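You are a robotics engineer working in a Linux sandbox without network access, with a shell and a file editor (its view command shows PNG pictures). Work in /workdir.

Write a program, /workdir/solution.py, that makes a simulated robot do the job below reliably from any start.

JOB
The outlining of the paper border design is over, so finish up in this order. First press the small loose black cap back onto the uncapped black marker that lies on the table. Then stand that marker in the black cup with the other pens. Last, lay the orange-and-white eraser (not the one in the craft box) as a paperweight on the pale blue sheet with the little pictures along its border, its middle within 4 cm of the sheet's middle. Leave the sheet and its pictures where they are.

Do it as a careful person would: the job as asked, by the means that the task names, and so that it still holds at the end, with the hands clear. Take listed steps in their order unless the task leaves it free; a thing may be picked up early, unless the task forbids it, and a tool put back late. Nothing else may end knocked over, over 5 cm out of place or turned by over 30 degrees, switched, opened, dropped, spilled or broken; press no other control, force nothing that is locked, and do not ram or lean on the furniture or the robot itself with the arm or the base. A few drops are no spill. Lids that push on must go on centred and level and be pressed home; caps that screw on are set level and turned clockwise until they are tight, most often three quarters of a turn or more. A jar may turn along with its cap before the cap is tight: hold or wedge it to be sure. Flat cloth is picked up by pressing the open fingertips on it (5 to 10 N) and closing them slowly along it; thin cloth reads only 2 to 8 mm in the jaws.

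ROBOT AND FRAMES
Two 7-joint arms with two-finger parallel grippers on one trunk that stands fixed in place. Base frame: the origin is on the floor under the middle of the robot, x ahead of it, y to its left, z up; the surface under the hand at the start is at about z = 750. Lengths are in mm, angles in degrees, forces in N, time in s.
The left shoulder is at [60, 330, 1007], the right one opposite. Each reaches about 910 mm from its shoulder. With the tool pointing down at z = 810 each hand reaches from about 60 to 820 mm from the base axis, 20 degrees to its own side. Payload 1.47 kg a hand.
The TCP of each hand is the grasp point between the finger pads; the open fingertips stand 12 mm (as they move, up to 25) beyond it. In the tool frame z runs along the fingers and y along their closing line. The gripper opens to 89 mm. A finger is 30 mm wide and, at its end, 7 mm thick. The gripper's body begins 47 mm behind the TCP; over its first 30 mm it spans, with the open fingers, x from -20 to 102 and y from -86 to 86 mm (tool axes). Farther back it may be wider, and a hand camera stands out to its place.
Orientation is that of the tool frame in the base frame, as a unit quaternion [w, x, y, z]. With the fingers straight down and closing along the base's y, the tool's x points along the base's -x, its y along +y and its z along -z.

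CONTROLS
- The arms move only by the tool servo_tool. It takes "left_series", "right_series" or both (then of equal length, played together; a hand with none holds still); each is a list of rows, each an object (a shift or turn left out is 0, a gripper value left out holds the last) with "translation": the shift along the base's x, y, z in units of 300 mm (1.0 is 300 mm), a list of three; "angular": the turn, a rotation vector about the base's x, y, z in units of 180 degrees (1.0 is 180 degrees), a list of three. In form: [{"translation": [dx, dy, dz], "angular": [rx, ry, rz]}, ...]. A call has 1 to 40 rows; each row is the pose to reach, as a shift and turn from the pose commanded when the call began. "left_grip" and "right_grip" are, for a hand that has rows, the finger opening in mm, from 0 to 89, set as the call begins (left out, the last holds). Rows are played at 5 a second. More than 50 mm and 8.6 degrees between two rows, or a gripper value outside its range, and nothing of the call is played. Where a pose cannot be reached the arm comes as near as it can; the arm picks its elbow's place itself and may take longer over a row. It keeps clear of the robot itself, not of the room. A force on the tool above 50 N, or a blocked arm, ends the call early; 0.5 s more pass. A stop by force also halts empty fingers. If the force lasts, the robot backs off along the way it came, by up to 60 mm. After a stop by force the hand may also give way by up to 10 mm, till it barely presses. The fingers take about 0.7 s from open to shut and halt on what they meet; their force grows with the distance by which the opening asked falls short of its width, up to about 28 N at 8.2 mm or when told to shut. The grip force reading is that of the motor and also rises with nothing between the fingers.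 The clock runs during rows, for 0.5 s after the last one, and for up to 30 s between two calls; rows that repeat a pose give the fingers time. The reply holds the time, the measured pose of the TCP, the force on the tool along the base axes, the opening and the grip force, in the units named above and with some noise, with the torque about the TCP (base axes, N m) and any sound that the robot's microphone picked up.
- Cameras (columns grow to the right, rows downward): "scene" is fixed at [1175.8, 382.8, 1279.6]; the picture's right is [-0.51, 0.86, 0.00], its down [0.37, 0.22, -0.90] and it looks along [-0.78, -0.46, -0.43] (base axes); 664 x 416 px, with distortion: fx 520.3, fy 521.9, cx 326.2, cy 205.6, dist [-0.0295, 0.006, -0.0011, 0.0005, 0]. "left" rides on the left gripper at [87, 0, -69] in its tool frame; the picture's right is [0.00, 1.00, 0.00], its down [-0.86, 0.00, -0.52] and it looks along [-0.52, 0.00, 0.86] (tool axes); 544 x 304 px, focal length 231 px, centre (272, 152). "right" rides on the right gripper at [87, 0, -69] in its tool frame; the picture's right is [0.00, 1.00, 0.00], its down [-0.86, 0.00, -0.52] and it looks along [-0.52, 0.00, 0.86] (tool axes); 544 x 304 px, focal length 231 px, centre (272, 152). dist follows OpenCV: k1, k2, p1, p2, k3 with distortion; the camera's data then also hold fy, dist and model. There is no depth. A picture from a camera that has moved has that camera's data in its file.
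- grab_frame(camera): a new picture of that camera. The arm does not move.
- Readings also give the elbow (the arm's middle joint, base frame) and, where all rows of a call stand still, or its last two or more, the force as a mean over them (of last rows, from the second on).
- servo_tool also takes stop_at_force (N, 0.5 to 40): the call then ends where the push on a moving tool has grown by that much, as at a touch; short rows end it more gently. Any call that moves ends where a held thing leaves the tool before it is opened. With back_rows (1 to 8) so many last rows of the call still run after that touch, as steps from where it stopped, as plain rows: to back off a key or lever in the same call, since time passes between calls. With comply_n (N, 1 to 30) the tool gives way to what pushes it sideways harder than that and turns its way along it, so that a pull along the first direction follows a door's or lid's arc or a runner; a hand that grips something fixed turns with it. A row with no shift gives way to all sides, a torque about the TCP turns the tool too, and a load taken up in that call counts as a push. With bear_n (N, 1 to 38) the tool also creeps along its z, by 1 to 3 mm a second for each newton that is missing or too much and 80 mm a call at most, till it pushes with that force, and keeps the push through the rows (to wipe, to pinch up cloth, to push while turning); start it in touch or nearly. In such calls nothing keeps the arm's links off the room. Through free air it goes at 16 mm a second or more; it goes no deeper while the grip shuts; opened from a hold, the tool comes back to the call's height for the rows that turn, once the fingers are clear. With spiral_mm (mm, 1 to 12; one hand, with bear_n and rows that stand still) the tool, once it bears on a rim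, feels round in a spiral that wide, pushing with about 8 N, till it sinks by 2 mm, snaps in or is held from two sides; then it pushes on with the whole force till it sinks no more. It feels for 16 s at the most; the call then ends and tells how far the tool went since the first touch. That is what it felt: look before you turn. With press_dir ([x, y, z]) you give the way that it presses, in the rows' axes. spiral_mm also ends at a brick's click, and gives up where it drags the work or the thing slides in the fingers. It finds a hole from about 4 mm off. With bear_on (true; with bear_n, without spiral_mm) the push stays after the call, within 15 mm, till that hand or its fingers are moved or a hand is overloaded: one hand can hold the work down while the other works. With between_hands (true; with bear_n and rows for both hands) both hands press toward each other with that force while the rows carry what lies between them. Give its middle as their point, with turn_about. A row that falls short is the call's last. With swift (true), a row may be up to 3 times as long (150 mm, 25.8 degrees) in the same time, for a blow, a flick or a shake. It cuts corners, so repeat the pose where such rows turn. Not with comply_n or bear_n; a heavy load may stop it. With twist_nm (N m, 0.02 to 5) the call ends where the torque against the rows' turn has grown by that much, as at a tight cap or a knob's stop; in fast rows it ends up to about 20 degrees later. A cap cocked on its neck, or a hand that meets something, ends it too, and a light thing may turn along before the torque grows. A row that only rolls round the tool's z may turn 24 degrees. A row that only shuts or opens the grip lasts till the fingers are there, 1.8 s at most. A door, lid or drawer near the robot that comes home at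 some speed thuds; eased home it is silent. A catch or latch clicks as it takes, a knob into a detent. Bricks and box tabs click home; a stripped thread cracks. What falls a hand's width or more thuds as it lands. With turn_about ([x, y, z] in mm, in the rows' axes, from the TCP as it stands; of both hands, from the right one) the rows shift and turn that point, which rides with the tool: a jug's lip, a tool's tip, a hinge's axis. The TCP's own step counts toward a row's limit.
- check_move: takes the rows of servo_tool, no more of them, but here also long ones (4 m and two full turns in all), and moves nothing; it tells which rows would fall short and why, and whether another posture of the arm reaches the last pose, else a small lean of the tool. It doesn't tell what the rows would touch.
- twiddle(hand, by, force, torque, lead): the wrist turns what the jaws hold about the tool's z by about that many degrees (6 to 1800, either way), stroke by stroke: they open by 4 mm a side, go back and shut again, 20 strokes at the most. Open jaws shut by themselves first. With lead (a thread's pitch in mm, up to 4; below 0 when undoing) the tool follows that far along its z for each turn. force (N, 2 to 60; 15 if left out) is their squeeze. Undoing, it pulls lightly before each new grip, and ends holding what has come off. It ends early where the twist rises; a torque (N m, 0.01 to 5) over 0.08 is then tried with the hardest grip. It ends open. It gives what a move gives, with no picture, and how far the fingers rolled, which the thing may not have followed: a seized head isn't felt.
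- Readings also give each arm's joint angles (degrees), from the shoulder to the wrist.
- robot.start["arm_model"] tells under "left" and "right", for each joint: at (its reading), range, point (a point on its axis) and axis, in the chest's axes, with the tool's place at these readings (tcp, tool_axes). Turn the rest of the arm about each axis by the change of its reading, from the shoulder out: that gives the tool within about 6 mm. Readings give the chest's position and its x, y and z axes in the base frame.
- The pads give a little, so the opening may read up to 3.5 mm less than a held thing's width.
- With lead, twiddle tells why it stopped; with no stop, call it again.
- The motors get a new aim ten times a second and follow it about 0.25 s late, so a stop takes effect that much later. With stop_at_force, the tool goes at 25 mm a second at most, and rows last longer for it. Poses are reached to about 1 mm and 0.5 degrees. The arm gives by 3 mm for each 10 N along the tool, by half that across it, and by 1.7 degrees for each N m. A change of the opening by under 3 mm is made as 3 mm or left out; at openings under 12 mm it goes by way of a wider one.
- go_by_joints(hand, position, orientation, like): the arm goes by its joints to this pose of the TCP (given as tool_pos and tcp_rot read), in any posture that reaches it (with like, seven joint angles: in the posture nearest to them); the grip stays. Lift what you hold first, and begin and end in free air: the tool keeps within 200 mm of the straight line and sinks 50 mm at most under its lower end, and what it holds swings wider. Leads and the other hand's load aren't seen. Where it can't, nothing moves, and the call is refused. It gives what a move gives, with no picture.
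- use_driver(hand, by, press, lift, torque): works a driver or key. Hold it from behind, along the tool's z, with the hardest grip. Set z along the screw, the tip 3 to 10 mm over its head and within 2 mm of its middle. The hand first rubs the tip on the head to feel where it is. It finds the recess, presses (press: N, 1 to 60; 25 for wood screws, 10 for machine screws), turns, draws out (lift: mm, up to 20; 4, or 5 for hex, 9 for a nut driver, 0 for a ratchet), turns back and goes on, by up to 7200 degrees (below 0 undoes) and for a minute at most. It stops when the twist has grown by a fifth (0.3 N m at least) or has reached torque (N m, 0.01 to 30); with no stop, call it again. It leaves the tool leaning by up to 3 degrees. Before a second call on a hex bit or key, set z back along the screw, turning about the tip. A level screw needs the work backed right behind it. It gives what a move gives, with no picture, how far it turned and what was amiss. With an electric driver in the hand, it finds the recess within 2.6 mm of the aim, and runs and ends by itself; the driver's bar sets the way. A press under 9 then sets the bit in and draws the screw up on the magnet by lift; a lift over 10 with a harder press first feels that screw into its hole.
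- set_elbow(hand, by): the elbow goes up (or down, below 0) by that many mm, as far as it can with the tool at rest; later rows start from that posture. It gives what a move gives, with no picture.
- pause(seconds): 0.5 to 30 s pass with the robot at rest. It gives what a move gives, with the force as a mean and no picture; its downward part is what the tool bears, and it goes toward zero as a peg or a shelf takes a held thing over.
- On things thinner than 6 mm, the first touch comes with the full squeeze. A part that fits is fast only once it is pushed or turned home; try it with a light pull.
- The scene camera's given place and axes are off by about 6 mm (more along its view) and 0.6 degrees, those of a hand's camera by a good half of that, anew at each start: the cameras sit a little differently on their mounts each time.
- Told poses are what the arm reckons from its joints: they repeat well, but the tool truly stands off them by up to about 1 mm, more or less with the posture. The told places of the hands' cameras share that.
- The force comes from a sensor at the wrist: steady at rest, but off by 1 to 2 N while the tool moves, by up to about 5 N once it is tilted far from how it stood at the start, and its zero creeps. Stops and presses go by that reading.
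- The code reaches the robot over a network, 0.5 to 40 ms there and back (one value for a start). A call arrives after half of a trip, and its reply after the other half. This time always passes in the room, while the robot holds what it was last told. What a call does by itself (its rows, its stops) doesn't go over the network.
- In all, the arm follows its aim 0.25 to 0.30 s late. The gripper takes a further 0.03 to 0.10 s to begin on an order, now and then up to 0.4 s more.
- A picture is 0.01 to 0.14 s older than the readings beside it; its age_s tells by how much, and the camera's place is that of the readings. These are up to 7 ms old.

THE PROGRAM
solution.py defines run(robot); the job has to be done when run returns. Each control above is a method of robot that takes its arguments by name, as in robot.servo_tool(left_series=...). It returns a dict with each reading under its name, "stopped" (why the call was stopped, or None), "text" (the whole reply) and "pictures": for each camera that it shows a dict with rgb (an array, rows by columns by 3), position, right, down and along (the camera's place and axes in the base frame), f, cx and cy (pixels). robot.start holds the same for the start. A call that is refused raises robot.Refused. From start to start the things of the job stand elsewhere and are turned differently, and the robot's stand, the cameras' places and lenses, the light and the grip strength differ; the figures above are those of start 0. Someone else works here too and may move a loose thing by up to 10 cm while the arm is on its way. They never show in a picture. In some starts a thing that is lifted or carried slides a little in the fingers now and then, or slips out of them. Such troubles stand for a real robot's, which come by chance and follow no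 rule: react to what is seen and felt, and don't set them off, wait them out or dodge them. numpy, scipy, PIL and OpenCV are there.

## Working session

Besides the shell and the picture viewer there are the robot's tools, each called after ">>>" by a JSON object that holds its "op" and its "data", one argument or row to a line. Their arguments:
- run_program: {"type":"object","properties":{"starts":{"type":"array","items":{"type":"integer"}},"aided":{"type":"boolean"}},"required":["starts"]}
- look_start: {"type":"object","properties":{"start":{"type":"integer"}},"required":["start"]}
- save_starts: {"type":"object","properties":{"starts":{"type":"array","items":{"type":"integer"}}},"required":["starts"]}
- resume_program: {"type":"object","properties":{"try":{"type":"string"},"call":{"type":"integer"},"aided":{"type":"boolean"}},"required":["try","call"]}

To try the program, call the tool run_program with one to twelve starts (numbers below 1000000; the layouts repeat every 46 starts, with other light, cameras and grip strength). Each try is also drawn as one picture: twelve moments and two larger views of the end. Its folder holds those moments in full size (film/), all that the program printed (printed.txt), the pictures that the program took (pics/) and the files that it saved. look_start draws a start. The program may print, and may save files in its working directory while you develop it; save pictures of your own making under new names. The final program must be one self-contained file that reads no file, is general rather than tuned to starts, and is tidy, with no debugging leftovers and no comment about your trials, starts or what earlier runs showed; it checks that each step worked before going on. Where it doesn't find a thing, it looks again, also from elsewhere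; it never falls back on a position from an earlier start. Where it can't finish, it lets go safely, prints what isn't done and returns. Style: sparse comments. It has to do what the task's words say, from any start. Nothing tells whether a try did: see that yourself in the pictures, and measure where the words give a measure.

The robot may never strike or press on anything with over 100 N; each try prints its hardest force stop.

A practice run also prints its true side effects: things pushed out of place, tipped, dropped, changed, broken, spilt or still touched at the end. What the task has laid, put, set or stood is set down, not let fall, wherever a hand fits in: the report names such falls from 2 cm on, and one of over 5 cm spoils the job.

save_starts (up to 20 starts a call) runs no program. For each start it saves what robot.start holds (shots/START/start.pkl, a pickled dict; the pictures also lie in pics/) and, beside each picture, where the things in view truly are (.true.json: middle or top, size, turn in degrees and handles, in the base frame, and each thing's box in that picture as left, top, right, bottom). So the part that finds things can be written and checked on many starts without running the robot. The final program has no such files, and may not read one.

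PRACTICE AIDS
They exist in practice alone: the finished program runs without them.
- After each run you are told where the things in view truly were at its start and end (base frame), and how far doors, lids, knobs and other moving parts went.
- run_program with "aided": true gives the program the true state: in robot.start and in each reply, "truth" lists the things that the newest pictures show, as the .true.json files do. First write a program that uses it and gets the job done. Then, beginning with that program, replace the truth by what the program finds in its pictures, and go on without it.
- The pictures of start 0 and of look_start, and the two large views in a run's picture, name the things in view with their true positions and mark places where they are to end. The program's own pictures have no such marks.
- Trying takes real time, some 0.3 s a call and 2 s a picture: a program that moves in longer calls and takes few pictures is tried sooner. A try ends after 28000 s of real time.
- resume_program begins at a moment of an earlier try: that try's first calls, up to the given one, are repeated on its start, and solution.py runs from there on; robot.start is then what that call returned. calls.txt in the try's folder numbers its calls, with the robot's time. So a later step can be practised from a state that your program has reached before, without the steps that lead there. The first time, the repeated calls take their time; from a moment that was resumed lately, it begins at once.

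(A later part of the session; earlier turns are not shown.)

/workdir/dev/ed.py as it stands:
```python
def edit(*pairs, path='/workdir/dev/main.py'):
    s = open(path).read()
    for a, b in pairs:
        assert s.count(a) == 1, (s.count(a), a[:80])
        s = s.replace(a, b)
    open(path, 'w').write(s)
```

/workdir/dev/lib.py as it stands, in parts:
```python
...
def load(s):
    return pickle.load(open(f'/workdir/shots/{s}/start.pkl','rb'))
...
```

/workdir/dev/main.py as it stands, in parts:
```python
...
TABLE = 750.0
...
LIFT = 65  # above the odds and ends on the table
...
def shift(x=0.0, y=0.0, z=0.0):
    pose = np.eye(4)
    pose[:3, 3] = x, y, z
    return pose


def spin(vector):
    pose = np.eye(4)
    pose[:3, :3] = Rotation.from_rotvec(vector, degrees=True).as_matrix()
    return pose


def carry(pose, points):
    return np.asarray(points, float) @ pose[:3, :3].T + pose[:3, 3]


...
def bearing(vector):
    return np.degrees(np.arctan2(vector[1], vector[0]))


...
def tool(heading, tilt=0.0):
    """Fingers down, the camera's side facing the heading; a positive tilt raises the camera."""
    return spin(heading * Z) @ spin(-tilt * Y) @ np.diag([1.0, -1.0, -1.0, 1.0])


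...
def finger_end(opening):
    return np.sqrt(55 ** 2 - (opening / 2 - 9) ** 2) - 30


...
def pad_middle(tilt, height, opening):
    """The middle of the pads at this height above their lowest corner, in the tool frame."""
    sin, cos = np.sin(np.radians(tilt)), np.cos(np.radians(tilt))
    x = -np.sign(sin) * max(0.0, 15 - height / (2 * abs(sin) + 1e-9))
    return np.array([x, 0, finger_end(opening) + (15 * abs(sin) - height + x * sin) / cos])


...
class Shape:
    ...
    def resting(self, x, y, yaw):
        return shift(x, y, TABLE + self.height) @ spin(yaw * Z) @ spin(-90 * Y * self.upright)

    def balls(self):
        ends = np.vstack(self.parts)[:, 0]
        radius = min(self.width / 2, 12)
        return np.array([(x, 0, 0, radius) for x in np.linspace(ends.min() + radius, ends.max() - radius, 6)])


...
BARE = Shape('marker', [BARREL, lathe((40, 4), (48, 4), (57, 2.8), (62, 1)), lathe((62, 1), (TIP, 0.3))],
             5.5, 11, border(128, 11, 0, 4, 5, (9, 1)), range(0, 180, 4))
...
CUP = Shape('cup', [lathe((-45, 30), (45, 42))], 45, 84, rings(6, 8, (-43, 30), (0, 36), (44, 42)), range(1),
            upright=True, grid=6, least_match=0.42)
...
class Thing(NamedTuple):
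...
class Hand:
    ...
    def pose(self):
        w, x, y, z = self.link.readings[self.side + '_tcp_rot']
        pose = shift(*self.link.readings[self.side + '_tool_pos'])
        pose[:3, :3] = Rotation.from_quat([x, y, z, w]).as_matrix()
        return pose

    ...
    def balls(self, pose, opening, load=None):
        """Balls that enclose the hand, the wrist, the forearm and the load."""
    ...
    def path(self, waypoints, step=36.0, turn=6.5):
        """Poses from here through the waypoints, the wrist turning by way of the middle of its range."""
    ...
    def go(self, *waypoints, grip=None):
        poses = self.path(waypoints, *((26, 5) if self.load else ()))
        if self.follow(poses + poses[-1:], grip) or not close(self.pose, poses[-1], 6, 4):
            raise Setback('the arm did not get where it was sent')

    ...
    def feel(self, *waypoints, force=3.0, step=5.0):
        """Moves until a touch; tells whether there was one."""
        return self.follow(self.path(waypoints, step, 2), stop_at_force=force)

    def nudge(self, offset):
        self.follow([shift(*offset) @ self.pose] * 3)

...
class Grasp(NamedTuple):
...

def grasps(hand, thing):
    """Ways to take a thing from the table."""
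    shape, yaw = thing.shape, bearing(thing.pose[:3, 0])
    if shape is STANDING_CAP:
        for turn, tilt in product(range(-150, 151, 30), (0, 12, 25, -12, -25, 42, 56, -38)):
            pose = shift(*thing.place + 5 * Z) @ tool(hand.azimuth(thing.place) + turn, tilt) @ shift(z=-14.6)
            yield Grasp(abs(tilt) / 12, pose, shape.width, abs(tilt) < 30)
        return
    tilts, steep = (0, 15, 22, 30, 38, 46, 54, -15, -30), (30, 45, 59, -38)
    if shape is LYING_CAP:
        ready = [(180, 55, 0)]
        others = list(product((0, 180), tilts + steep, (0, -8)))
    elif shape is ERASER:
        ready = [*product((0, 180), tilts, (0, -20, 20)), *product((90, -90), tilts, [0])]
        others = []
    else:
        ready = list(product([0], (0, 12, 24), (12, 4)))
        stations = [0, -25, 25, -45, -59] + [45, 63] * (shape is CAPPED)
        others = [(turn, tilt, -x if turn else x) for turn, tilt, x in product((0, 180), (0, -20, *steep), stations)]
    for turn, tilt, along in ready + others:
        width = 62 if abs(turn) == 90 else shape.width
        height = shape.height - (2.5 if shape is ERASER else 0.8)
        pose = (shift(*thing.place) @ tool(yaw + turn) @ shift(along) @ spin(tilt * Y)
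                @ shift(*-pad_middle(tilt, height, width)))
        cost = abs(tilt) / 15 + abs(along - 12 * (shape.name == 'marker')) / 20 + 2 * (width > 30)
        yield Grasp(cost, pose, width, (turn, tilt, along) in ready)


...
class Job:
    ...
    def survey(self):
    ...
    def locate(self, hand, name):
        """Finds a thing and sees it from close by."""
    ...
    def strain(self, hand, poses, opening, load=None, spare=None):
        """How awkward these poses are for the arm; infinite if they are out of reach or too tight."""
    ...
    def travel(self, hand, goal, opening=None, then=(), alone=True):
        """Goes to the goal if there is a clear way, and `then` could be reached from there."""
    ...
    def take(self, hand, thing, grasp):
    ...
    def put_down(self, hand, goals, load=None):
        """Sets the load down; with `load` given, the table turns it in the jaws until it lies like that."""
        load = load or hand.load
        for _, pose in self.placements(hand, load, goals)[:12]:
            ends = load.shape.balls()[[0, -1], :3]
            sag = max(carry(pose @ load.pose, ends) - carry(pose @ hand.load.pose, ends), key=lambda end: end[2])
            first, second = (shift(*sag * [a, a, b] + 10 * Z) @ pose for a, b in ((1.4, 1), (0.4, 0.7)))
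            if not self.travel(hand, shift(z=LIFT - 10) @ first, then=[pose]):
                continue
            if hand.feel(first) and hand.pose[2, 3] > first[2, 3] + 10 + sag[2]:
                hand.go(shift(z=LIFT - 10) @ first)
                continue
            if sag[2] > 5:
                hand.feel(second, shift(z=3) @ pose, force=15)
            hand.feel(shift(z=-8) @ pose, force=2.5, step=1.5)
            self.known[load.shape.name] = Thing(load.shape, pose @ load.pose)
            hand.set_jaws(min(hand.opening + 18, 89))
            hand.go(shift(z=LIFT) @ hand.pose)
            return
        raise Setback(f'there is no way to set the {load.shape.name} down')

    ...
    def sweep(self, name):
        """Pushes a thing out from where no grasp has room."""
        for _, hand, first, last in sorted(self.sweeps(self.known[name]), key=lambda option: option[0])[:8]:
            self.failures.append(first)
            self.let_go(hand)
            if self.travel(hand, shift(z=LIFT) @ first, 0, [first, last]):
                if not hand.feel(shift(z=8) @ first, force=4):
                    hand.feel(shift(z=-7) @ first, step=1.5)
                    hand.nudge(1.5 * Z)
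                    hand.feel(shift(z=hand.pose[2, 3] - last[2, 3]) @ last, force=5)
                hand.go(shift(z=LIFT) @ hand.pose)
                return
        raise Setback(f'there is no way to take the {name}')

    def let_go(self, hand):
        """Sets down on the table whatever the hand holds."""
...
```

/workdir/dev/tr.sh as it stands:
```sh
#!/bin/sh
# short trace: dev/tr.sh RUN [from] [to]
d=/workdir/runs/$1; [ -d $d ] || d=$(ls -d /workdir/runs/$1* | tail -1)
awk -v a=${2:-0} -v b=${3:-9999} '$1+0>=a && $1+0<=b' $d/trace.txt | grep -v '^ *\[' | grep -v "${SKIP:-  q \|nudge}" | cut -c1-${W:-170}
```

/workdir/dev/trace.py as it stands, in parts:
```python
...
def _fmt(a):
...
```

>>> {"op": "resume_program", "data": {
  "try": "024_start8",
  "call": 137
}}

```text
start 8: the program ran to its end; ended at 655 s after 249 calls; force stops 0; side effects: none; picture: runs/025_start8/film.png
truly, at the start (base frame, mm): permanent marker middle [387.0, 230.0, 756.0], turned 90.0 degrees; pen cup middle [567.0, 9.0, 796.0], turned 87.0 degrees; eraser middle [548.0, -222.0, 756.0], turned -11.0 degrees; border sheet middle [787.0, -106.0, 750.0], its own corners [[904.0, -238.0, 750.0], [886.0, 41.0, 750.0], [670.0, 26.0, 750.0], [688.0, -252.0, 750.0]], 100% lying open; felt pen cap middle [527.0, 20.0, 888.0], turned -144.0 degrees; felt pen cap middle [526.0, 2.0, 894.0], turned -95.0 degrees; gel pen cap middle [539.0, 37.0, 882.0], turned 168.0 degrees; ballpoint pen cap middle [553.0, 46.0, 876.0], turned 124.0 degrees; felt pen cap middle [535.0, -16.0, 886.0], turned -44.0 degrees; whiteboard marker cap middle [564.0, -9.0, 871.0], turned 25.0 degrees; paint marker cap middle [581.0, -3.0, 864.0], turned 121.0 degrees; permanent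 marker cap middle [400.0, 50.0, 767.0], turned 90.0 degrees; pencil middle [571.0, 43.0, 840.0], turned 76.0 degrees; highlighter cap middle [582.0, 16.0, 848.0], turned -124.0 degrees; felt pen middle [536.0, 18.0, 827.0], turned -144.0 degrees; felt pen middle [535.0, 3.0, 830.0], turned -95.0 degrees
truly, at the end (base frame, mm): permanent marker middle [562.0, 13.0, 821.0], turned 80.0 degrees; pen cup middle [567.0, 9.0, 796.0], turned 87.0 degrees; eraser middle [786.0, -106.0, 756.0], turned 16.0 degrees; border sheet middle [787.0, -106.0, 750.0], its own corners [[904.0, -238.0, 750.0], [885.0, 41.0, 750.0], [670.0, 26.0, 750.0], [688.0, -252.0, 750.0]], 100% lying open; roller drum middle [525.0, 450.0, 766.0], turned to 0.6 degrees (shut 0.0, open 360.0); rubber roller middle [534.0, 384.0, 762.0], turned 98.0 degrees; camera cut-out middle [634.0, 415.0, 750.0], its own corners [[642.0, 393.0, 750.0], [651.0, 430.0, 751.0], [629.0, 436.0, 751.0], [620.0, 399.0, 750.0]], 100% lying open; plant cut-out middle [649.0, 365.0, 750.0], its own corners [[670.0, 366.0, 750.0], [666.0, 377.0, 750.0], [633.0, 373.0, 751.0], [641.0, 348.0, 750.0]], 100% lying open; envelope cut-out middle [635.0, 304.0, 750.0], its own corners [[648.0, 277.0, 750.0], [655.0, 328.0, 751.0], [622.0, 333.0, 751.0], [615.0, 281.0, 750.0]], 100% lying open; lined note slip middle [525.0, 605.0, 750.0], its own corners [[557.0, 538.0, 750.0], [568.0, 665.0, 750.0], [493.0, 672.0, 750.0], [482.0, 545.0, 750.0]], 100% lying open; paper burnisher middle [615.0, 550.0, 753.0], turned 102.0 degrees; lamp cut-out middle [626.0, 224.0, 750.0], its own corners [[636.0, 197.0, 750.0], [639.0, 229.0, 750.0], [608.0, 236.0, 750.0], [621.0, 200.0, 750.0]], 100% lying open; clock cut-out middle [701.0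, 427.0, 750.0], its own corners [[712.0, 410.0, 750.0], [719.0, 431.0, 751.0], [691.0, 442.0, 751.0], [685.0, 417.0, 750.0]], 100% lying open; shoe cut-out middle [715.0, 371.0, 750.0], its own corners [[730.0, 358.0, 750.0], [713.0, 395.0, 751.0], [703.0, 361.0, 750.0], [711.0, 349.0, 750.0]], 100% lying open; ballpoint pen cap middle [553.0, 46.0, 876.0], turned 124.0 degrees; gel pen cap middle [538.0, 37.0, 882.0], turned 168.0 degrees
truly, parts that move: roller drum turns from 0 (shut) to 360 (open) degrees: 0.6 at the start, 0.6 to 0.6 on the way, 0.6 at the end; box latch turns from 0 (shut) to 128 (open) degrees: 128 at the start, 128 to 128 on the way, 128 at the end; binder clip jaw turns from 0 (shut) to 35 (open) degrees: -0 at the start, -0 to -0 on the way, -0 at the end; binder clip jaw turns from 0 (shut) to 35 (open) degrees: -0 at the start, -0 to -0 on the way, -0 at the end
Trying again: the cap had to be pushed into the open first.
Trying again: the marker slipped out of the fingers.
Trying again: the cap had to be pushed into the open first.
Trying again: the cap had to be moved to a better place first.
Trying again: the eraser slipped out of the fingers.
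Done.
cpu 56 calls 247
```

```bash
cd /workdir && SKIP='nudge\|  q \|check:' sh dev/tr.sh 025_start8 0 140 | cut -c1-170
```

```text
  0   spot view marker = (<BARE [356.5 122.5 755.5] y-30> <BARE [356.4 122.5 755.5] y-30> +21)
  0   spot view cap = ()
  0   spot view cap = ()
  0   spot view cup = ()
  0   spot view cup = ()
  0   spot view eraser = ()
  0   spot view eraser = ()
  0   spot view sheet = ()
  0   spot view sheet = ()
  0 > locate right cup
  2   travel right [[535.4  27.2 974.2] h37 l10] 89 = True
  3   spot view3 cup = (<CUP [565.5   7.4 795. ] y0>)
  3 > locate left marker
  3 > park right array(23, 4)
  6   travel right [[ 430. -400. 1030.] h-11 l0] = True
  8   travel left [[367.1 114.8 895.8] h-35 l10] 89 = True
  9   spot view9 marker = (<BARE [358.8 118.4 755.5] y-30> <BARE [358.8 118.4 755.5] y-30> +17)
 11   travel left [[369.2 112.4 840.7] h-30 l0] 33 ([[369.2 112.4 775.7] h-30 l0]) = True
 12   spot view12 marker = (<BARE [359.2 118.3 755.5] y-30> <BARE [359.1 118.4 755.5] y-30> +12)
 12 > take left <BARE [359.2 118.3 755.5] y-30> <G c0.0 [[369.6 112.3 775.7] h-30 l0] w11>
 14   feel left [[369.6 112.3 783.7] h-30 l0] = False
 15   feel left [[369.6 112.3 768.3] h-30 l0] = True
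 19 > locate right cap
 19 > park left array(23, 4)
 21   travel left [[350. 280. 870.] h-10 l0] = True
 23   travel right [[455.1  -1.5 886.1] h2 l34] 89 = True
 24   spot view24 cap = (<LYING_CAP [535.5 -41.4 756.2] y15> <LYING_CAP [535.5 -41.4 756.2] y15> +5)
 27   travel right [[565.6 -81.  842.6] h-32 l40] 0 ([[565.6 -81.  777.6] h-32 l40] [[480.3 -28.7 777.6] h-32 l40]) = True
 28   feel right [[565.6 -81.  785.6] h-32 l40] = False
 29   feel right [[565.6 -81.  770.6] h-32 l40] = True
 31   feel right [[480.3 -28.7 777.2] h-32 l40] = True
 32 > locate right cap
 35   travel right [[ 549.6 -112.4  880. ] h101 l46] 89 = True
 36   spot view36 cap = (<LYING_CAP [528.8 -37.  756.2] y16> <LYING_CAP [528.8 -37.  756.2] y16> +5)
 36 > put_down left ((1.2 [[360.    0.  755.5] h0 l0]) (1.2 [[360.    0.  755.5] h30 l0]) +58) <BARE [-13.    0.   19.9] y0>
 36 > park right array(58, 4)
 38   travel right [[ 430. -400. 1030.] h-11 l0] = True
 40   travel left [[367.1 -10.9 840.9] h-60 l0] = True
 41   feel left [[367.1 -10.9 785.9] h-60 l0] = True
 44   travel left [[371.6  -5.9 840.9] h-30 l0] = True
 45   feel left [[371.6  -5.9 785.9] h-30 l0] = True
 48   travel left [[360.7 -13.  840.9] h-90 l0] = True
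 49   feel left [[360.7 -13.  785.9] h-90 l0] = True
 52   stopped: stopped in row 7 (left hand): the held thing left the tool; the commanded pose is now the measured one None
 52 !! travel the marker slipped out of the fingers
 52 > locate left marker
 54   travel left [[381.5  78.2 894.9] h-39 l10] 89 = True
 55   spot view55 marker = (<BARE [370.7  31.6 755.5] y-74> <BARE [370.7  31.5 755.5] y-74> +17)
 57   travel left [[373.9  20.1 840.7] h-74 l0] 33 ([[373.9  20.1 775.7] h-74 l0]) = True
 58   spot view58 marker = (<BARE [371.1  31.9 755.5] y-74> <BARE [371.1  31.9 755.5] y-74> +17)
 58 > take left <BARE [371.1  31.9 755.5] y-74> <G c0.1 [[374.3  20.3 775.7] h-74 l0] w11>
 60   feel left [[374.3  20.3 783.7] h-74 l0] = False
 61   feel left [[374.3  20.3 768.3] h-74 l0] = True
 65 > locate right cap
 67   travel right [[ 543.8 -107.7  880. ] h102 l46] 89 = True
 68   spot view68 cap = (<LYING_CAP [528.8 -36.7 756.2] y16> <LYING_CAP [528.8 -36.7 756.2] y16> +4)
 68 > put_down left ((0.4 [[360.   80.  755.5] h0 l0]) (0.4 [[360.   80.  755.5] h30 l0]) +58) <BARE [-12.    0.   19.9] y0>
 70   travel left [[370.5  74.1 840.8] h-30 l0] = True
 71   feel left [[370.5  74.1 785.8] h-30 l0] = False
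 72   feel left [[370.4  74.  767.4] h-30 l0] = True
 74 > park right array(69, 4)
 76   travel right [[ 430. -400. 1030.] h-11 l0] = True
 78   travel left [[490.3 -21.  838.7] h-40 l40] 0 ([[490.3 -21.  773.7] h-40 l40] [[567.3 -84.9 773.7] h-40 l40]) = True
 79   feel left [[490.3 -21.  781.7] h-40 l40] = False
 80   feel left [[490.3 -21.  766.7] h-40 l40] = True
 82   feel left [[567.3 -84.9 772.7] h-40 l40] = False
 83 > locate left marker
 86   travel left [[372.8  76.7 894.8] h-40 l10] 89 = True
 87   spot view87 marker = (<BARE [359.6  79.3 755.5] y-30> <BARE [359.7  79.2 755.5] y-30> +18)
 89   travel left [[370.   73.3 840.7] h-30 l0] 33 ([[370.   73.3 775.7] h-30 l0]) = True
 90   spot view90 marker = (<BARE [359.7  79.1 755.5] y-30> <BARE [359.6  79.2 755.5] y-30> +19)
 90 > take left <BARE [359.7  79.1 755.5] y-30> <G c0.0 [[370.1  73.1 775.7] h-30 l0] w11>
 92   feel left [[370.1  73.1 783.7] h-30 l0] = False
 93   feel left [[370.1  73.1 768.3] h-30 l0] = True
 97 > locate right cap
 99   travel right [[ 543.8 -107.5  880. ] h102 l46] 89 = True
100   spot view100 cap = (<LYING_CAP [ 553.  -101.9  756.2] y15> <LYING_CAP [ 552.9 -101.9  756.2] y15> +2)
102   travel right [[ 530.2 -107.9  841.9] h15 l15] 34.5 ([[ 543.9 -104.3  778.8] h15 l15]) = True
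103   spot view103 cap = (<LYING_CAP [ 554.2 -102.7  756.2] y16> <LYING_CAP [ 552.2 -103.4  756.2] y-165> +1)
103 > take right <LYING_CAP [ 554.2 -102.7  756.2] y16> <G c13.4 [[ 545.2 -105.2  778.8] h16 l15] w12.5>
105   feel right [[ 545.2 -105.2  786.8] h16 l15] = False
106   feel right [[ 545.2 -105.2  771.2] h16 l15] = True
110 > put_down right ((9.8 [[360.   80.  756.2] h120 l0]) (6.5 [[360.   80.  756.2] h-60 l0]) +13)
110 > park left array(58, 4)
112   travel left [[350. 220. 870.] h-21 l0] = True
114   travel right [[355.1 -31.5 842.9] h-60 l15] = True
115   feel right [[355.1 -31.5 787.9] h-60 l15] = False
116   feel right [[355.1 -31.5 769.9] h-60 l15] = True
118 > locate right cap
120   travel right [[370.2 -30.1 898.9] h44 l10] 89 = True
121   spot view121 cap = (<LYING_CAP [358.8 -37.9 756.2] y-60> <LYING_CAP [358.8 -37.8 756.2] y-62> +1)
123   travel right [[386.  -85.6 818.9] h120 l55] 34.5 ([[363.7 -46.4 777.4] h120 l55]) = True
124   spot view124 cap = (<LYING_CAP [358.3 -37.9 756.2] y-61> <LYING_CAP [358.3 -37.9 756.2] y-60> +5)
124 > take right <LYING_CAP [358.3 -37.9 756.2] y-61> <G c5.4 [[363.2 -46.5 777.4] h119 l55] w12.5>
126   feel right [[363.2 -46.5 785.4] h119 l55] = False
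127   feel right [[363.2 -46.5 770.1] h119 l55] = True
131 > meet 
131 > park left array(29, 4)
133   travel left [[350. 280. 870.] h-10 l0] = True
136   travel right [[ 397.1   86.4 1023.9] h-5 l18] None = True
138   travel left [[403.2 156.  874. ] h-95 l72] = True
138 > measure_marker 
```

View /workdir/runs/025_start8/film.png

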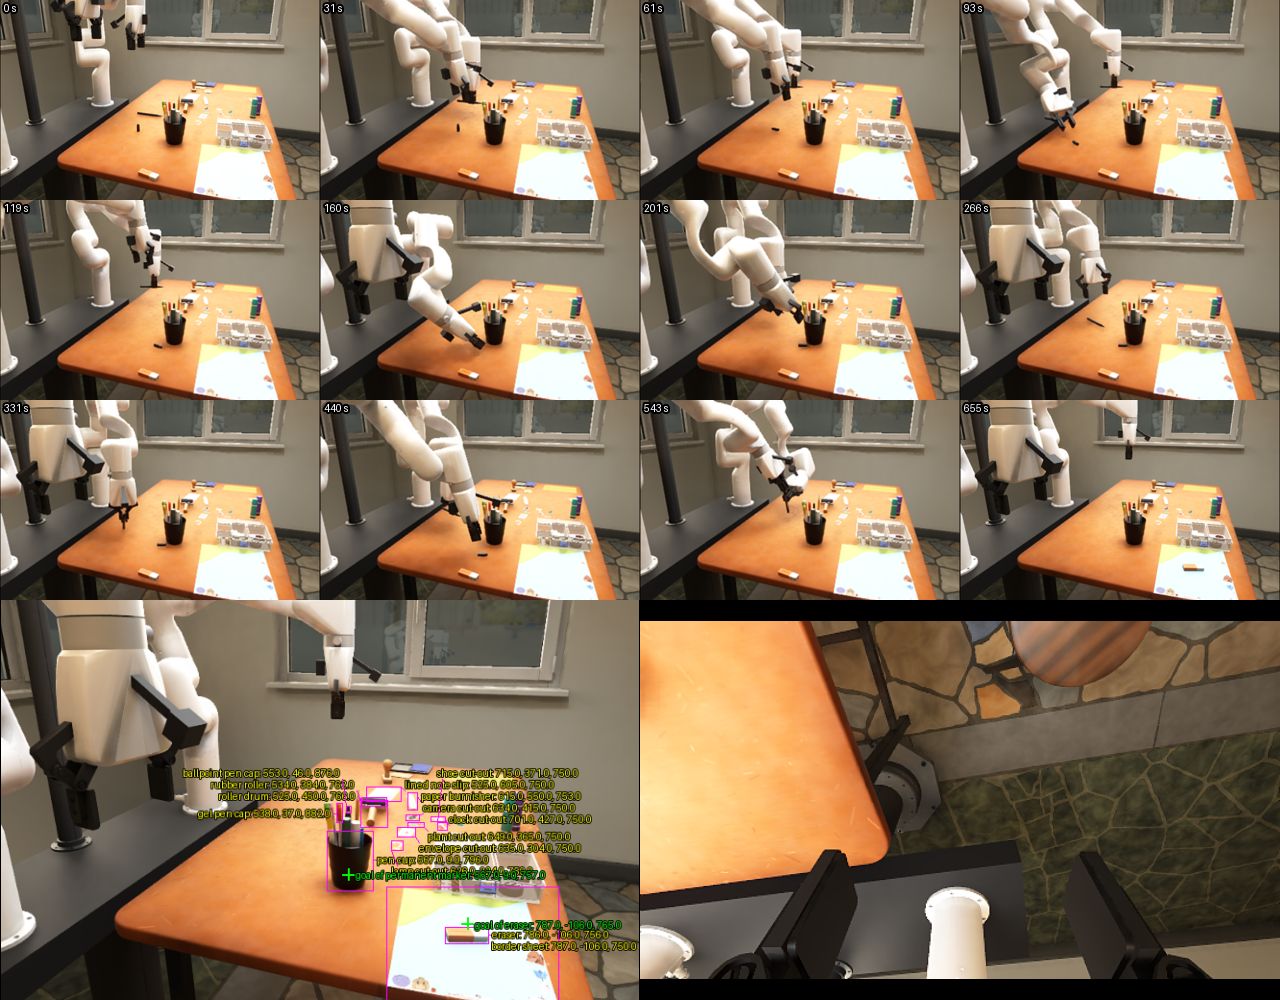

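```bash
cd /workdir && ls runs/025_start8 runs/025_start8/film; sed -n 163,192p runs/025_start8/calls.txt; sh dev/tr.sh 025_start8 27 52 | cut -c1-170
```

```text
runs/025_start8:
calls.txt
film
film.png
pics
printed.txt
solution.py
trace.txt
views.pkl

runs/025_start8/film:
00_0s.png
01_31s.png
02_61s.png
03_93s.png
04_119s.png
05_160s.png
06_201s.png
07_266s.png
08_331s.png
09_440s.png
10_543s.png
11_655s.png
163 285.8 s grab_frame
164 292.0 s go_by_joints
165 292.1 s check_move
166 296.1 s servo_tool
167 299.2 s servo_tool
168 301.5 s servo_tool
169 302.6 s servo_tool
170 305.6 s servo_tool
171 306.7 s servo_tool
172 306.8 s check_move
173 311.9 s servo_tool
174 313.9 s servo_tool
175 313.9 s grab_frame
176 322.1 s check_move
177 327.8 s servo_tool
178 327.8 s check_move
179 331.0 s servo_tool
180 332.0 s servo_tool
181 332.9 s servo_tool
182 333.0 s check_move
183 335.1 s servo_tool
184 336.1 s servo_tool
185 337.1 s servo_tool
186 337.1 s check_move
187 340.5 s servo_tool
188 341.5 s servo_tool
189 342.4 s servo_tool
190 342.5 s check_move
191 344.2 s servo_tool
192 344.3 s check_move
 27   travel right [[565.6 -81.  842.6] h-32 l40] 0 ([[565.6 -81.  777.6] h-32 l40] [[480.3 -28.7 777.6] h-32 l40]) = True
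 28   feel right [[565.6 -81.  785.6] h-32 l40] = False
 29   feel right [[565.6 -81.  770.6] h-32 l40] = True
 31   feel right [[480.3 -28.7 777.2] h-32 l40] = True
 32 > locate right cap
 35   travel right [[ 549.6 -112.4  880. ] h101 l46] 89 = True
 36   spot view36 cap = (<LYING_CAP [528.8 -37.  756.2] y16> <LYING_CAP [528.8 -37.  756.2] y16> +5)
 36 > put_down left ((1.2 [[360.    0.  755.5] h0 l0]) (1.2 [[360.    0.  755.5] h30 l0]) +58) <BARE [-13.    0.   19.9] y0>
 36 > park right array(58, 4)
 38   travel right [[ 430. -400. 1030.] h-11 l0] = True
 40   travel left [[367.1 -10.9 840.9] h-60 l0] = True
 41   feel left [[367.1 -10.9 785.9] h-60 l0] = True
 44   travel left [[371.6  -5.9 840.9] h-30 l0] = True
 45   feel left [[371.6  -5.9 785.9] h-30 l0] = True
 48   travel left [[360.7 -13.  840.9] h-90 l0] = True
 49   feel left [[360.7 -13.  785.9] h-90 l0] = True
 52   stopped: stopped in row 7 (left hand): the held thing left the tool; the commanded pose is now the measured one None
 52 !! travel the marker slipped out of the fingers
 52 > locate left marker
```

View /workdir/runs/025_start8/film/08_331s.png

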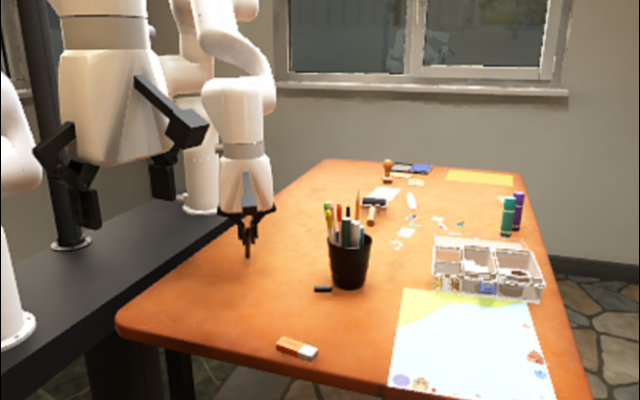

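```bash
cd /workdir && cat > /tmp/e.py <<'E'
import sys; sys.path.insert(0,'dev')
from ed import edit
edit(('''            if hand.feel(first) and hand.pose[2, 3] > first[2, 3] + 10 + sag[2]:
                hand.go(shift(z=LIFT - 10) @ first)
                continue
            if sag[2] > 5:
                hand.feel(second, shift(z=3) @ pose, force=15)
''','''            touched = hand.feel(first)
            if sag[2] > 5:
                hand.feel(second, shift(z=3) @ pose, force=15)
            elif touched:
                hand.load = sagging(load, pose, hand.pose[2, 3] - pose[2, 3])
                hand.go(shift(z=LIFT) @ hand.pose)
                continue
'''),
('''def grasps(hand, thing):''','''def sagging(load, pose, drop):
    """A load that was level in this pose of the hand, once its heavier end has swung down by so much."""
    pads, level = carry(pose, (finger_end(load.shape.width) - 5) * Z), pose @ load.pose
    arm = max(carry(level, load.shape.balls()[:, :3]) - pads, key=norm)
    angle = np.degrees(np.arcsin(min(drop / norm(arm), 1)))
    swing = shift(*pads) @ spin(angle * np.cross(Z, arm) / norm(arm)) @ shift(*-pads)
    return Thing(load.shape, inv(pose) @ swing @ level)


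def grasps(hand, thing):'''),
("hand.nudge(1.5 * Z)","hand.nudge(2.5 * Z)"))
E
python3 /tmp/e.py
cat > /tmp/probe.py <<'E'

def _probe(robot):
    robot.start['pictures'] = {s: robot.grab_frame(camera=s)['pictures'][s] for s in ('left', 'right')}
    job = Job(robot)
    job.known['cup'] = Thing(CUP, CUP.resting(566, 8, 0))
    job.left.load = Thing(BARE, shift(-13, 0, 19.9) @ tool(0))
    job.put_down(job.left, [(0, BARE.resting(360, 0, yaw)) for yaw in (-60, -30, -90)])
    print(job.locate(job.left, 'marker'))
_run = _probe
E
cat dev/main.py dev/trace.py /tmp/probe.py > solution.py; python3 -c "import solution"
```

```text
(no output)
```

>>> {"op": "resume_program", "data": {
  "try": "025_start8",
  "call": 179
}}

```text
start 8: the program ran to its end; ended at 342 s after 11 calls; force stops 0; side effects: none; picture: runs/026_start8/film.png
truly, at the start (base frame, mm): permanent marker middle [387.0, 230.0, 756.0], turned 90.0 degrees; pen cup middle [567.0, 9.0, 796.0], turned 87.0 degrees; eraser middle [548.0, -222.0, 756.0], turned -11.0 degrees; border sheet middle [787.0, -106.0, 750.0], its own corners [[904.0, -238.0, 750.0], [886.0, 41.0, 750.0], [670.0, 26.0, 750.0], [688.0, -252.0, 750.0]], 100% lying open; felt pen cap middle [527.0, 20.0, 888.0], turned -144.0 degrees; felt pen cap middle [526.0, 2.0, 894.0], turned -95.0 degrees; gel pen cap middle [539.0, 37.0, 882.0], turned 168.0 degrees; ballpoint pen cap middle [553.0, 46.0, 876.0], turned 124.0 degrees; felt pen cap middle [535.0, -16.0, 886.0], turned -44.0 degrees; whiteboard marker cap middle [564.0, -9.0, 871.0], turned 25.0 degrees; paint marker cap middle [581.0, -3.0, 864.0], turned 121.0 degrees; permanent marker cap middle [400.0, 50.0, 767.0], turned 90.0 degrees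; pencil middle [571.0, 43.0, 840.0], turned 76.0 degrees; highlighter cap middle [582.0, 16.0, 848.0], turned -124.0 degrees; felt pen middle [536.0, 18.0, 827.0], turned -144.0 degrees; felt pen middle [535.0, 3.0, 830.0], turned -95.0 degrees
truly, at the end (base frame, mm): permanent marker middle [363.0, 0.0, 756.0], turned 30.0 degrees; pen cup middle [567.0, 9.0, 796.0], turned 87.0 degrees; eraser middle [548.0, -222.0, 756.0], turned -11.0 degrees; border sheet middle [787.0, -106.0, 750.0], its own corners [[904.0, -238.0, 750.0], [886.0, 41.0, 750.0], [670.0, 26.0, 750.0], [688.0, -252.0, 750.0]], 100% lying open; felt pen cap middle [526.0, 2.0, 894.0], turned -95.0 degrees; felt pen cap middle [527.0, 20.0, 888.0], turned -144.0 degrees; felt pen cap middle [535.0, -16.0, 886.0], turned -44.0 degrees; gel pen cap middle [539.0, 37.0, 882.0], turned 168.0 degrees; felt pen middle [535.0, 3.0, 830.0], turned -95.0 degrees; felt pen middle [536.0, 18.0, 827.0], turned -144.0 degrees; felt pen middle [543.0, -11.0, 826.0], turned -44.0 degrees; ballpoint pen cap middle [553.0, 46.0, 876.0], turned 124.0 degrees; whiteboard marker cap middle [565.0, -9.0, 871.0], turned 25.0 degrees; gel pen middle [545.0, 31.0, 824.0], turned 168.0 degrees; permanent marker cap middle [523.0, -28.0, 756.0], turned -68.0 degrees; paint marker cap middle [581.0, -3.0, 864.0], turned 121.0 degrees
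truly, parts that move: roller drum turns from 0 (shut) to 360 (open) degrees: 0.6 at the start, 0.6 to 0.6 on the way, 0.6 at the end; binder clip jaw turns from 0 (shut) to 35 (open) degrees: -0 at the start, -0 to -0 on the way, -0 at the end; binder clip jaw turns from 0 (shut) to 35 (open) degrees: -0 at the start, -0 to -0 on the way, -0 at the end; binder clip jaw turns from 0 (shut) to 35 (open) degrees: -0 at the start, -0 to -0 on the way, -0 at the end; binder clip jaw turns from 0 (shut) to 35 (open) degrees: -0 at the start, -0 to -0 on the way, -0 at the end; binder clip jaw turns from 0 (shut) to 35 (open) degrees: -0 at the start, -0 to -0 on the way, -0 at the end; binder clip jaw turns from 0 (shut) to 35 (open) degrees: -0 at the start, -0 to -0 on the way, -0 at the end
 -0.5, -0.9],
       [62. , -0.3, -1. ],
       [62. , -0. , -1. ],
       [62. ,  0.3, -1. ],
       [62. ,  0.5, -0.9],
       [62. ,  0.7, -0.7],
       [62. ,  0.9, -0.5],
       [62. ,  1. , -0.3],
       [66.7,  0.3,  0. ],
       [66.7,  0.3,  0.1],
       [66.7,  0.3,  0.1],
       [66.7,  0.2,  0.2],
       [66.7,  0.2,  0.3],
       [66.7,  0.1,  0.3],
       [66.7,  0. ,  0.3],
       [66.7, -0.1,  0.3],
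       [66.7, -0.1,  0.3],
       [66.7, -0.2,  0.2],
       [66.7, -0.3,  0.1],
       [66.7, -0.3,  0.1],
       [66.7, -0.3,  0. ],
       [66.7, -0.3, -0.1],
       [66.7, -0.3, -0.2],
       [66.7, -0.2, -0.2],
       [66.7, -0.2, -0.3],
       [66.7, -0.1, -0.3],
       [66.7, -0. , -0.3],
       [66.7,  0.1, -0.3],
       [66.7,  0.2, -0.3],
       [66.7,  0.2, -0.2],
       [66.7,  0.3, -0.2],
       [66.7,  0.3, -0.1]])], height=5.5, width=11, probes=array([[[-53.8,   1.5,   0. ],
        [-53.8,  10.5,   0. ]],

       [[-40.3,   1.5,   0. ],
        [-40.3,  10.5,   0. ]],

       [[-26.9,   1.5,   0. ],
        [-26.9,  10.5,   0. ]],

       [[-13.4,   1.5,   0. ],
        [-13.4,  10.5,   0. ]],

       [[  0. ,   1.5,   0. ],
        [  0. ,  10.5,   0. ]],

       [[ 13.4,   1.5,   0. ],
        [ 13.4,  10.5,   0. ]],

       [[ 26.9,   1.5,   0. ],
        [ 26.9,  10.5,   0. ]],

       [[ 40.3,   1.5,   0. ],
        [ 40.3,  10.5,   0. ]],

       [[ 53.8,   1.5,   0. ],
        [ 53.8,  10.5,   0. ]],

       [[ 60. ,   0. ,   0. ],
        [ 69. ,   0. ,   0. ]],

       [[-53.8,  -1.5,   0. ],
        [-53.8, -10.5,   0. ]],

       [[-40.3,  -1.5,   0. ],
        [-40.3, -10.5,   0. ]],

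       [[-26.9,  -1.5,   0. ],
        [-26.9, -10.5,   0. ]],

       [[-13.4,  -1.5,   0. ],
        [-13.4, -10.5,   0. ]],

       [[  0. ,  -1.5,   0. ],
        [  0. , -10.5,   0. ]],

       [[ 13.4,  -1.5,   0. ],
        [ 13.4, -10.5,   0. ]],

       [[ 26.9,  -1.5,   0. ],
        [ 26.9, -10.5,   0. ]],

       [[ 40.3,  -1.5,   0. ],
        [ 40.3, -10.5,   0. ]],

       [[ 53.8,  -1.5,   0. ],
        [ 53.8, -10.5,   0. ]],

       [[-60. ,   0. ,   0. ],
        [-69. ,   0. ,   0. ]]]), yaws=range(0, 180, 4), image='warmth', contrast=<function black_contrast at 0x7faa2edde700>, edges='warmth', upright=False, grid=3, least_match=0.6, least_side=0.0), pose=array([[  0.5,   0.9,   0. , 361.6],
       [ -0.9,   0.5,   0. ,   1. ],
       [  0. ,   0. ,   1. , 755.5],
       [  0. ,   0. ,   0. ,   1. ]]))
cpu 1 calls 11
```

```bash
cd /workdir; cut -c1-150 runs/026_start8/trace.txt; ls runs/026_start8/film; tail -14 runs/026_start8/calls.txt
```

```text
  2 > put_down left ((0 [[360.    0.  755.5] h-60 l0]) (0 [[360.    0.  755.5] h-30 l0]) +1)
  4       q left [ 37   9  11 129  -2  42 -10] 
  4       q right [-14 -21   3 128   1  73  -1] 
  4   travel left [[366.5 -11.3 840.4] h-60 l0] = True
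  5       q left [ 38  16  10 131  -5  34  -8] 
  5   feel left [[366.5 -11.3 785.4] h-60 l0] = False
  6   feel left [[366.5 -11.3 767.4] h-60 l0] = True
  8       q left [ 36   9  12 129  -3  42 -10] 
  8 > locate left marker
 10       q left [ 36  -3  12 136   1  37   0] 
 10   travel left [[369.3 -10.2 896. ] h-48 l10] 89 = True
 11   spot view11 marker = (<BARE [361.6   1.  755.5] y-60> <BARE [361.6   1.1 755.5] y-60> +19)
00_247s.png
01_260s.png
02_260s.png
03_276s.png
04_276s.png
05_292s.png
06_292s.png
07_312s.png
08_312s.png
09_332s.png
10_332s.png
11_342s.png
177 328.2 s servo_tool
178 328.2 s check_move
179 331.5 s servo_tool
180 331.5 s grab_frame
181 331.5 s grab_frame
182 331.6 s check_move
183 332.5 s servo_tool
184 335.6 s servo_tool
185 337.9 s servo_tool
186 339.5 s servo_tool
187 340.6 s servo_tool
188 340.7 s check_move
189 342.3 s servo_tool
190 342.3 s grab_frame
```

```bash
cd /workdir && cat > /tmp/probe.py <<'E'

def _probe(robot):
    job = Job(robot); job.survey(); L = job.left
    for tilt in (60, 25):
        t = job.locate(L, 'marker')
        pose = shift(*t.place) @ tool(bearing(t.pose[:3, 0]) + 180) @ shift(-12) @ spin(-tilt * Y) @ shift(*-pad_middle(-tilt, 4.7, 11))
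        if job.strain(L, [pose], 33, spare='marker') == np.inf or norm(carry(pose, [87, 0, -69])[2] - TABLE) < 60:
            pose = shift(*t.place) @ tool(bearing(t.pose[:3, 0]) + 180) @ shift(-12) @ spin(tilt * Y) @ shift(*-pad_middle(tilt, 4.7, 11))
        g = Grasp(0, pose, 11, True)
        print('travel', job.travel(L, g.hover, g.opening, [g.pose]))
        job.take(L, t, g)
        L.go(shift(z=60) @ L.pose)
        L.load = Thing(BARE, shift(12, 0, 19.9) @ tool(180))
        job.travel(L, shift(400, 200, 900) @ tool(60))
        robot.grab_frame(camera='scene')
        job.let_go(L)
        robot.grab_frame(camera='scene')
        print(_fmt(job.known['marker']), _fmt(job.locate(L, 'marker')))
_run = _probe
E
cat dev/main.py dev/trace.py /tmp/probe.py > solution.py; python3 -c "import solution"
```

```text
(no output)
```

>>> {"op": "run_program", "data": {
  "starts": [8]
}}

```text
start 8: the program crashed; ended at 30 s after 12 calls; force stops 0; side effects: none; picture: runs/027_start8/film.png
truly, at the start (base frame, mm): permanent marker middle [387.0, 230.0, 756.0], turned 90.0 degrees; pen cup middle [567.0, 9.0, 796.0], turned 87.0 degrees; eraser middle [548.0, -222.0, 756.0], turned -11.0 degrees; border sheet middle [787.0, -106.0, 750.0], its own corners [[904.0, -238.0, 750.0], [886.0, 41.0, 750.0], [670.0, 26.0, 750.0], [688.0, -252.0, 750.0]], 100% lying open; felt pen cap middle [527.0, 20.0, 888.0], turned -144.0 degrees; felt pen cap middle [526.0, 2.0, 894.0], turned -95.0 degrees; gel pen cap middle [539.0, 37.0, 882.0], turned 168.0 degrees; ballpoint pen cap middle [553.0, 46.0, 876.0], turned 124.0 degrees; felt pen cap middle [535.0, -16.0, 886.0], turned -44.0 degrees; whiteboard marker cap middle [564.0, -9.0,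 871.0], turned 25.0 degrees; paint marker cap middle [581.0, -3.0, 864.0], turned 121.0 degrees; permanent marker cap middle [400.0, 50.0, 767.0], turned 90.0 degrees; pencil middle [571.0, 43.0, 840.0], turned 76.0 degrees; highlighter cap middle [582.0, 16.0, 848.0], turned -124.0 degrees; felt pen middle [536.0, 18.0, 827.0], turned -144.0 degrees; felt pen middle [535.0, 3.0, 830.0], turned -95.0 degrees
truly, at the end (base frame, mm): permanent marker middle [387.0, 231.0, 756.0], turned 91.0 degrees; pen cup middle [567.0, 9.0, 796.0], turned 87.0 degrees; eraser middle [548.0, -222.0, 756.0], turned -11.0 degrees; border sheet middle [787.0, -106.0, 750.0], its own corners [[904.0, -238.0, 750.0], [886.0, 41.0, 750.0], [670.0, 26.0, 750.0], [688.0, -252.0, 750.0]], 100% lying open; permanent marker cap middle [400.0, 50.0, 767.0], turned 90.0 degrees; rubber roller middle [534.0, 384.0, 762.0], turned 98.0 degrees; lamp cut-out middle [626.0, 224.0, 750.0], its own corners [[636.0, 197.0, 750.0], [639.0, 229.0, 750.0], [608.0, 236.0, 750.0], [621.0, 200.0, 750.0]], 100% lying open; gel pen cap middle [539.0, 37.0, 882.0], turned 168.0 degrees; ballpoint pen cap middle [553.0, 46.0, 876.0], turned 124.0 degrees; gel pen middle [545.0, 31.0, 824.0], turned 168.0 degrees; felt pen cap middle [527.0, 20.0, 888.0], turned -144.0 degrees; pencil middle [571.0, 43.0, 840.0], turned 76.0 degrees; felt pen middle [536.0, 18.0, 827.0], turned -144.0 degrees; envelope cut-out middle [635.0, 304.0, 750.0], its own corners [[648.0, 277.0, 750.0], [655.0, 328.0, 751.0], [622.0, 333.0, 751.0], [615.0, 281.0, 750.0]], 100% lying open; roller drum middle [525.0, 450.0, 766.0], turned to 0.6 degrees (shut 0.0, open 360.0); felt pen middle [535.0, 3.0, 830.0], turned -95.0 degrees
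truly, parts that move: roller drum turns from 0 (shut) to 360 (open) degrees: 0.6 at the start, 0.6 to 0.6 on the way, 0.6 at the end
travel True
cpu 6 calls 12
Traceback (most recent call last):
  File "solution.py", line 1542, in run
    try: _run(_Robot(robot))
         ~~~~^^^^^^^^^^^^^^^
  File "solution.py", line 1556, in _probe
    job.take(L, t, g)
    ~~~~~~~~^^^^^^^^^
  File "solution.py", line 1494, in w
    try: r = fn(*a, **k)
             ~~^^^^^^^^^
  File "solution.py", line 1002, in take
    hand.go(shift(z=LIFT) @ hand.pose)
    ~~~~~~~^^^^^^^^^^^^^^^^^^^^^^^^^^^
  File "solution.py", line 630, in go
    if self.follow(poses + poses[-1:], grip) or not close(self.pose, poses[-1], 6, 4):
       ~~~~~~~~~~~^^^^^^^^^^^^^^^^^^^^^^^^^^
  File "solution.py", line 623, in follow
    if self.link.servo(**{self.side + '_series': self.rows(origin, chunk)}, **options):
       ~~~~~~~~~~~~~~~^^^^^^^^^^^^^^^^^^^^^^^^^^^^^^^^^^^^^^^^^^^^^^^^^^^^^^^^^^^^^^^^
  File "solution.py", line 481, in servo
    return self.note(self.robot.servo_tool(**order))
           ~~~~~~~~~^^^^^^^^^^^^^^^^^^^^^^^^^^^^^^^^
  File "solution.py", line 491, in note
    raise Slip(thing)
<run_path>.Slip: the marker slipped out of the fingers
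```

```bash
cd /workdir && cat > /tmp/probe.py <<'E'

def _probe(robot):
    job = Job(robot); job.survey(); L = job.left
    for tilt in (58, 25):
      for _ in range(4):
       try:
        t = job.locate(L, 'marker')
        pose = shift(*t.place) @ tool(bearing(t.pose[:3, 0]) + 180) @ shift(-12) @ spin(tilt * Y) @ shift(*-pad_middle(tilt, 4.7, 11))
        g = Grasp(0, pose, 11, True)
        if not job.travel(L, g.hover, g.opening, [g.pose]): print('no way'); break
        job.take(L, t, g)
        L.go(shift(z=60) @ L.pose)
        L.load = Thing(BARE, shift(12, 0, 19.9) @ tool(180))
        job.travel(L, shift(400, 200, 900) @ tool(-30))
        robot.grab_frame(camera='scene')
        job.let_go(L)
        robot.grab_frame(camera='scene')
        print(_fmt(job.known['marker']), _fmt(job.locate(L, 'marker')))
        break
       except Setback as e: print(e)
_run = _probe
E
cat dev/main.py dev/trace.py /tmp/probe.py > solution.py; python3 -c "import solution"; grep -v "  q " runs/027_start8/trace.txt | tail -7 | cut -c1-170
```

```text
  File "solution.py", line 481, in servo
    return self.note(self.robot.servo_tool(**order))
           ~~~~~~~~~^^^^^^^^^^^^^^^^^^^^^^^^^^^^^^^^
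  File "solution.py", line 491, in note
    raise Slip(thing)
<run_path>.Slip: the marker slipped out of the fingers
```

>>> {"op": "resume_program", "data": {
  "try": "027_start8",
  "call": 0
}}

```text
refused: call: 1 to 12 in that try
```

```bash
cd /workdir && cat dev/main.py dev/trace.py /tmp/probe.py dev/probe.py > solution.py; python3 -c "import solution"
```

```text
(no output)
```

>>> {"op": "resume_program", "data": {
  "try": "027_start8",
  "call": 1
}}

```text
start 8: the program ran to its end; ended at 178 s after 110 calls; force stops 0; side effects: none; picture: runs/028_start8/film.png
truly, at the start (base frame, mm): permanent marker middle [387.0, 230.0, 756.0], turned 90.0 degrees; pen cup middle [567.0, 9.0, 796.0], turned 87.0 degrees; eraser middle [548.0, -222.0, 756.0], turned -11.0 degrees; border sheet middle [787.0, -106.0, 750.0], its own corners [[904.0, -238.0, 750.0], [886.0, 41.0, 750.0], [670.0, 26.0, 750.0], [688.0, -252.0, 750.0]], 100% lying open; felt pen cap middle [527.0, 20.0, 888.0], turned -144.0 degrees; felt pen cap middle [526.0, 2.0, 894.0], turned -95.0 degrees; gel pen cap middle [539.0, 37.0, 882.0], turned 168.0 degrees; ballpoint pen cap middle [553.0, 46.0, 876.0], turned 124.0 degrees; felt pen cap middle [535.0, -16.0, 886.0], turned -44.0 degrees; whiteboard marker cap middle [564.0, -9.0, 871.0], turned 25.0 degrees; paint marker cap middle [581.0, -3.0, 864.0], turned 121.0 degrees; permanent marker cap middle [400.0, 50.0, 767.0], turned 90.0 degrees; pencil middle [571.0, 43.0, 840.0], turned 76.0 degrees; highlighter cap middle [582.0, 16.0, 848.0], turned -124.0 degrees; felt pen middle [536.0, 18.0, 827.0], turned -144.0 degrees; felt pen middle [535.0, 3.0, 830.0], turned -95.0 degrees
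truly, at the end (base frame, mm): permanent marker middle [471.0, 200.0, 755.0], turned 90.0 degrees; pen cup middle [567.0, 9.0, 796.0], turned 87.0 degrees; eraser middle [548.0, -222.0, 756.0], turned -11.0 degrees; border sheet middle [787.0, -106.0, 750.0], its own corners [[904.0, -238.0, 750.0], [886.0, 41.0, 750.0], [670.0, 26.0, 750.0], [688.0, -252.0, 750.0]], 100% lying open; ballpoint pen cap middle [553.0, 46.0, 876.0], turned 124.0 degrees; gel pen cap middle [539.0, 37.0, 882.0], turned 168.0 degrees; felt pen cap middle [527.0, 20.0, 888.0], turned -144.0 degrees; pencil middle [571.0, 43.0, 840.0], turned 76.0 degrees; ballpoint pen middle [556.0, 39.0, 821.0], turned 124.0 degrees; gel pen middle [545.0, 31.0, 824.0], turned 168.0 degrees; lamp cut-out middle [626.0, 224.0, 750.0], its own corners [[636.0, 197.0, 750.0], [639.0, 229.0, 750.0], [608.0, 236.0, 750.0], [621.0, 200.0, 750.0]], 100% lying open; felt pen cap middle [526.0, 2.0, 894.0], turned -95.0 degrees; felt pen middle [536.0, 18.0, 827.0], turned -144.0 degrees; highlighter cap middle [582.0, 16.0, 848.0], turned -124.0 degrees; felt pen middle [535.0, 3.0, 830.0], turned -95.0 degrees; rubber roller middle [534.0, 384.0, 762.0], turned 98.0 degrees
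truly, parts that move: roller drum turns from 0 (shut) to 360 (open) degrees: 0.6 at the start, 0.6 to 0.6 on the way, 0.6 at the end
the marker slipped out of the fingers
<BARE [ 360.  -120.   755.5] y150> <BARE [ 343.2 -120.7  755.5] y149>
the marker slipped out of the fingers
<BARE [480.  200.  755.5] y180> <BARE [470.  199.6 755.5] y-180>
cpu 12 calls 108
```

```bash
cd /workdir && grep -v "  q \|spot\|nudge" runs/028_start8/trace.txt | grep -A9 "put_down" | cut -c1-150; python3 - <<'E'
import glob,cv2,numpy as np
f=sorted(glob.glob('runs/028_start8/pics/*scene.png')); print(f)
f=[x for x in f if '/000_' not in x][:4]
ims=[cv2.imread(x)[90:400,80:480] for x in f]
cv2.imwrite('pics/g.png',np.vstack([np.hstack(ims[:2]),np.hstack(ims[2:])]))
E
```

```text
 29 > put_down left ((1.9 [[ 360.  -120.   755.5] h0 l0]) (1.9 [[ 360.  -120.   755.5] h30 l0]) +58) <BARE [12.  -0.  19.9] y180>
 29 > park right array(58, 4)
 32   travel right [[ 350. -400. 1100.] h-14 l0] = True
 34   travel left [[ 354.  -109.6  840.4] h-60 l0] = True
 35   feel left [[ 354.  -109.6  785.4] h-60 l0] = True
 38   travel left [[ 392.4 -138.7  903.2] h-30 l0] = True
 39   feel left [[ 392.4 -138.7  848.2] h-30 l0] = False
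 40   feel left [[ 361.8 -121.1  829.4] h-30 l0] [[ 349.6 -114.   778.4] h-30 l0] = False
 41   feel left [[ 349.6 -114.   767.4] h-30 l0] = True
 44 > locate left marker
--
 64 > put_down left ((1.5 [[ 360.  -120.   755.5] h0 l0]) (1.5 [[ 360.  -120.   755.5] h30 l0]) +58) <BARE [12.  -0.  19.9] y180>
 67   stopped: stopped in row 7 (left hand): the held thing left the tool; the commanded pose is now the measured one None
 67 !! travel the marker slipped out of the fingers
 67 > locate left marker
 69   travel left [[ 354.  -127.6  894.8] h-58 l10] 89 = True
 72   travel left [[ 353.5 -112.5  894.8] h12 l10] 89 = True
 75   travel left [[ 377.4 -180.3 1019.9] h-59 l10] 89 = True
 78   travel left [[362.7  78.3 894.8] h-41 l10] 89 = True
 81   travel left [[319.8 100.6 839.5] h-33 l25] 33 ([[339.4  88.1 779.7] h-33 l25]) = True
 81 > take left <BARE [350.3  81.2 755.5] y147> <G c0.0 [[339.4  88.1 779.7] h-33 l25] w11>
--
 93 > put_down left ((0.9 [[480.  200.  755.5] h0 l0]) (0.9 [[480.  200.  755.5] h30 l0]) +58) <BARE [12.  -0.  19.9] y180>
 95   travel left [[469.6 206.  840.4] h-30 l0] = True
 96   feel left [[469.6 206.  785.4] h-30 l0] = True
 99   travel left [[471.1 200.  858.3] h-0 l0] = True
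100   feel left [[471.1 200.  803.3] h-0 l0] = False
101   feel left [[468.9 200.  797.9] h-0 l0] [[468.  200.  778.4] h-0 l0] = False
102   feel left [[468.  200.  767.4] h-0 l0] = True
105 > locate left marker
107   travel left [[493.1 201.7 894.8] h-17 l10] 89 = True
['runs/028_start8/pics/041_scene.png', 'runs/028_start8/pics/060_scene.png', 'runs/028_start8/pics/083_scene.png', 'runs/028_start8/pics/116_scene.png', 'runs/028_start8/pics/129_scene.png']
```

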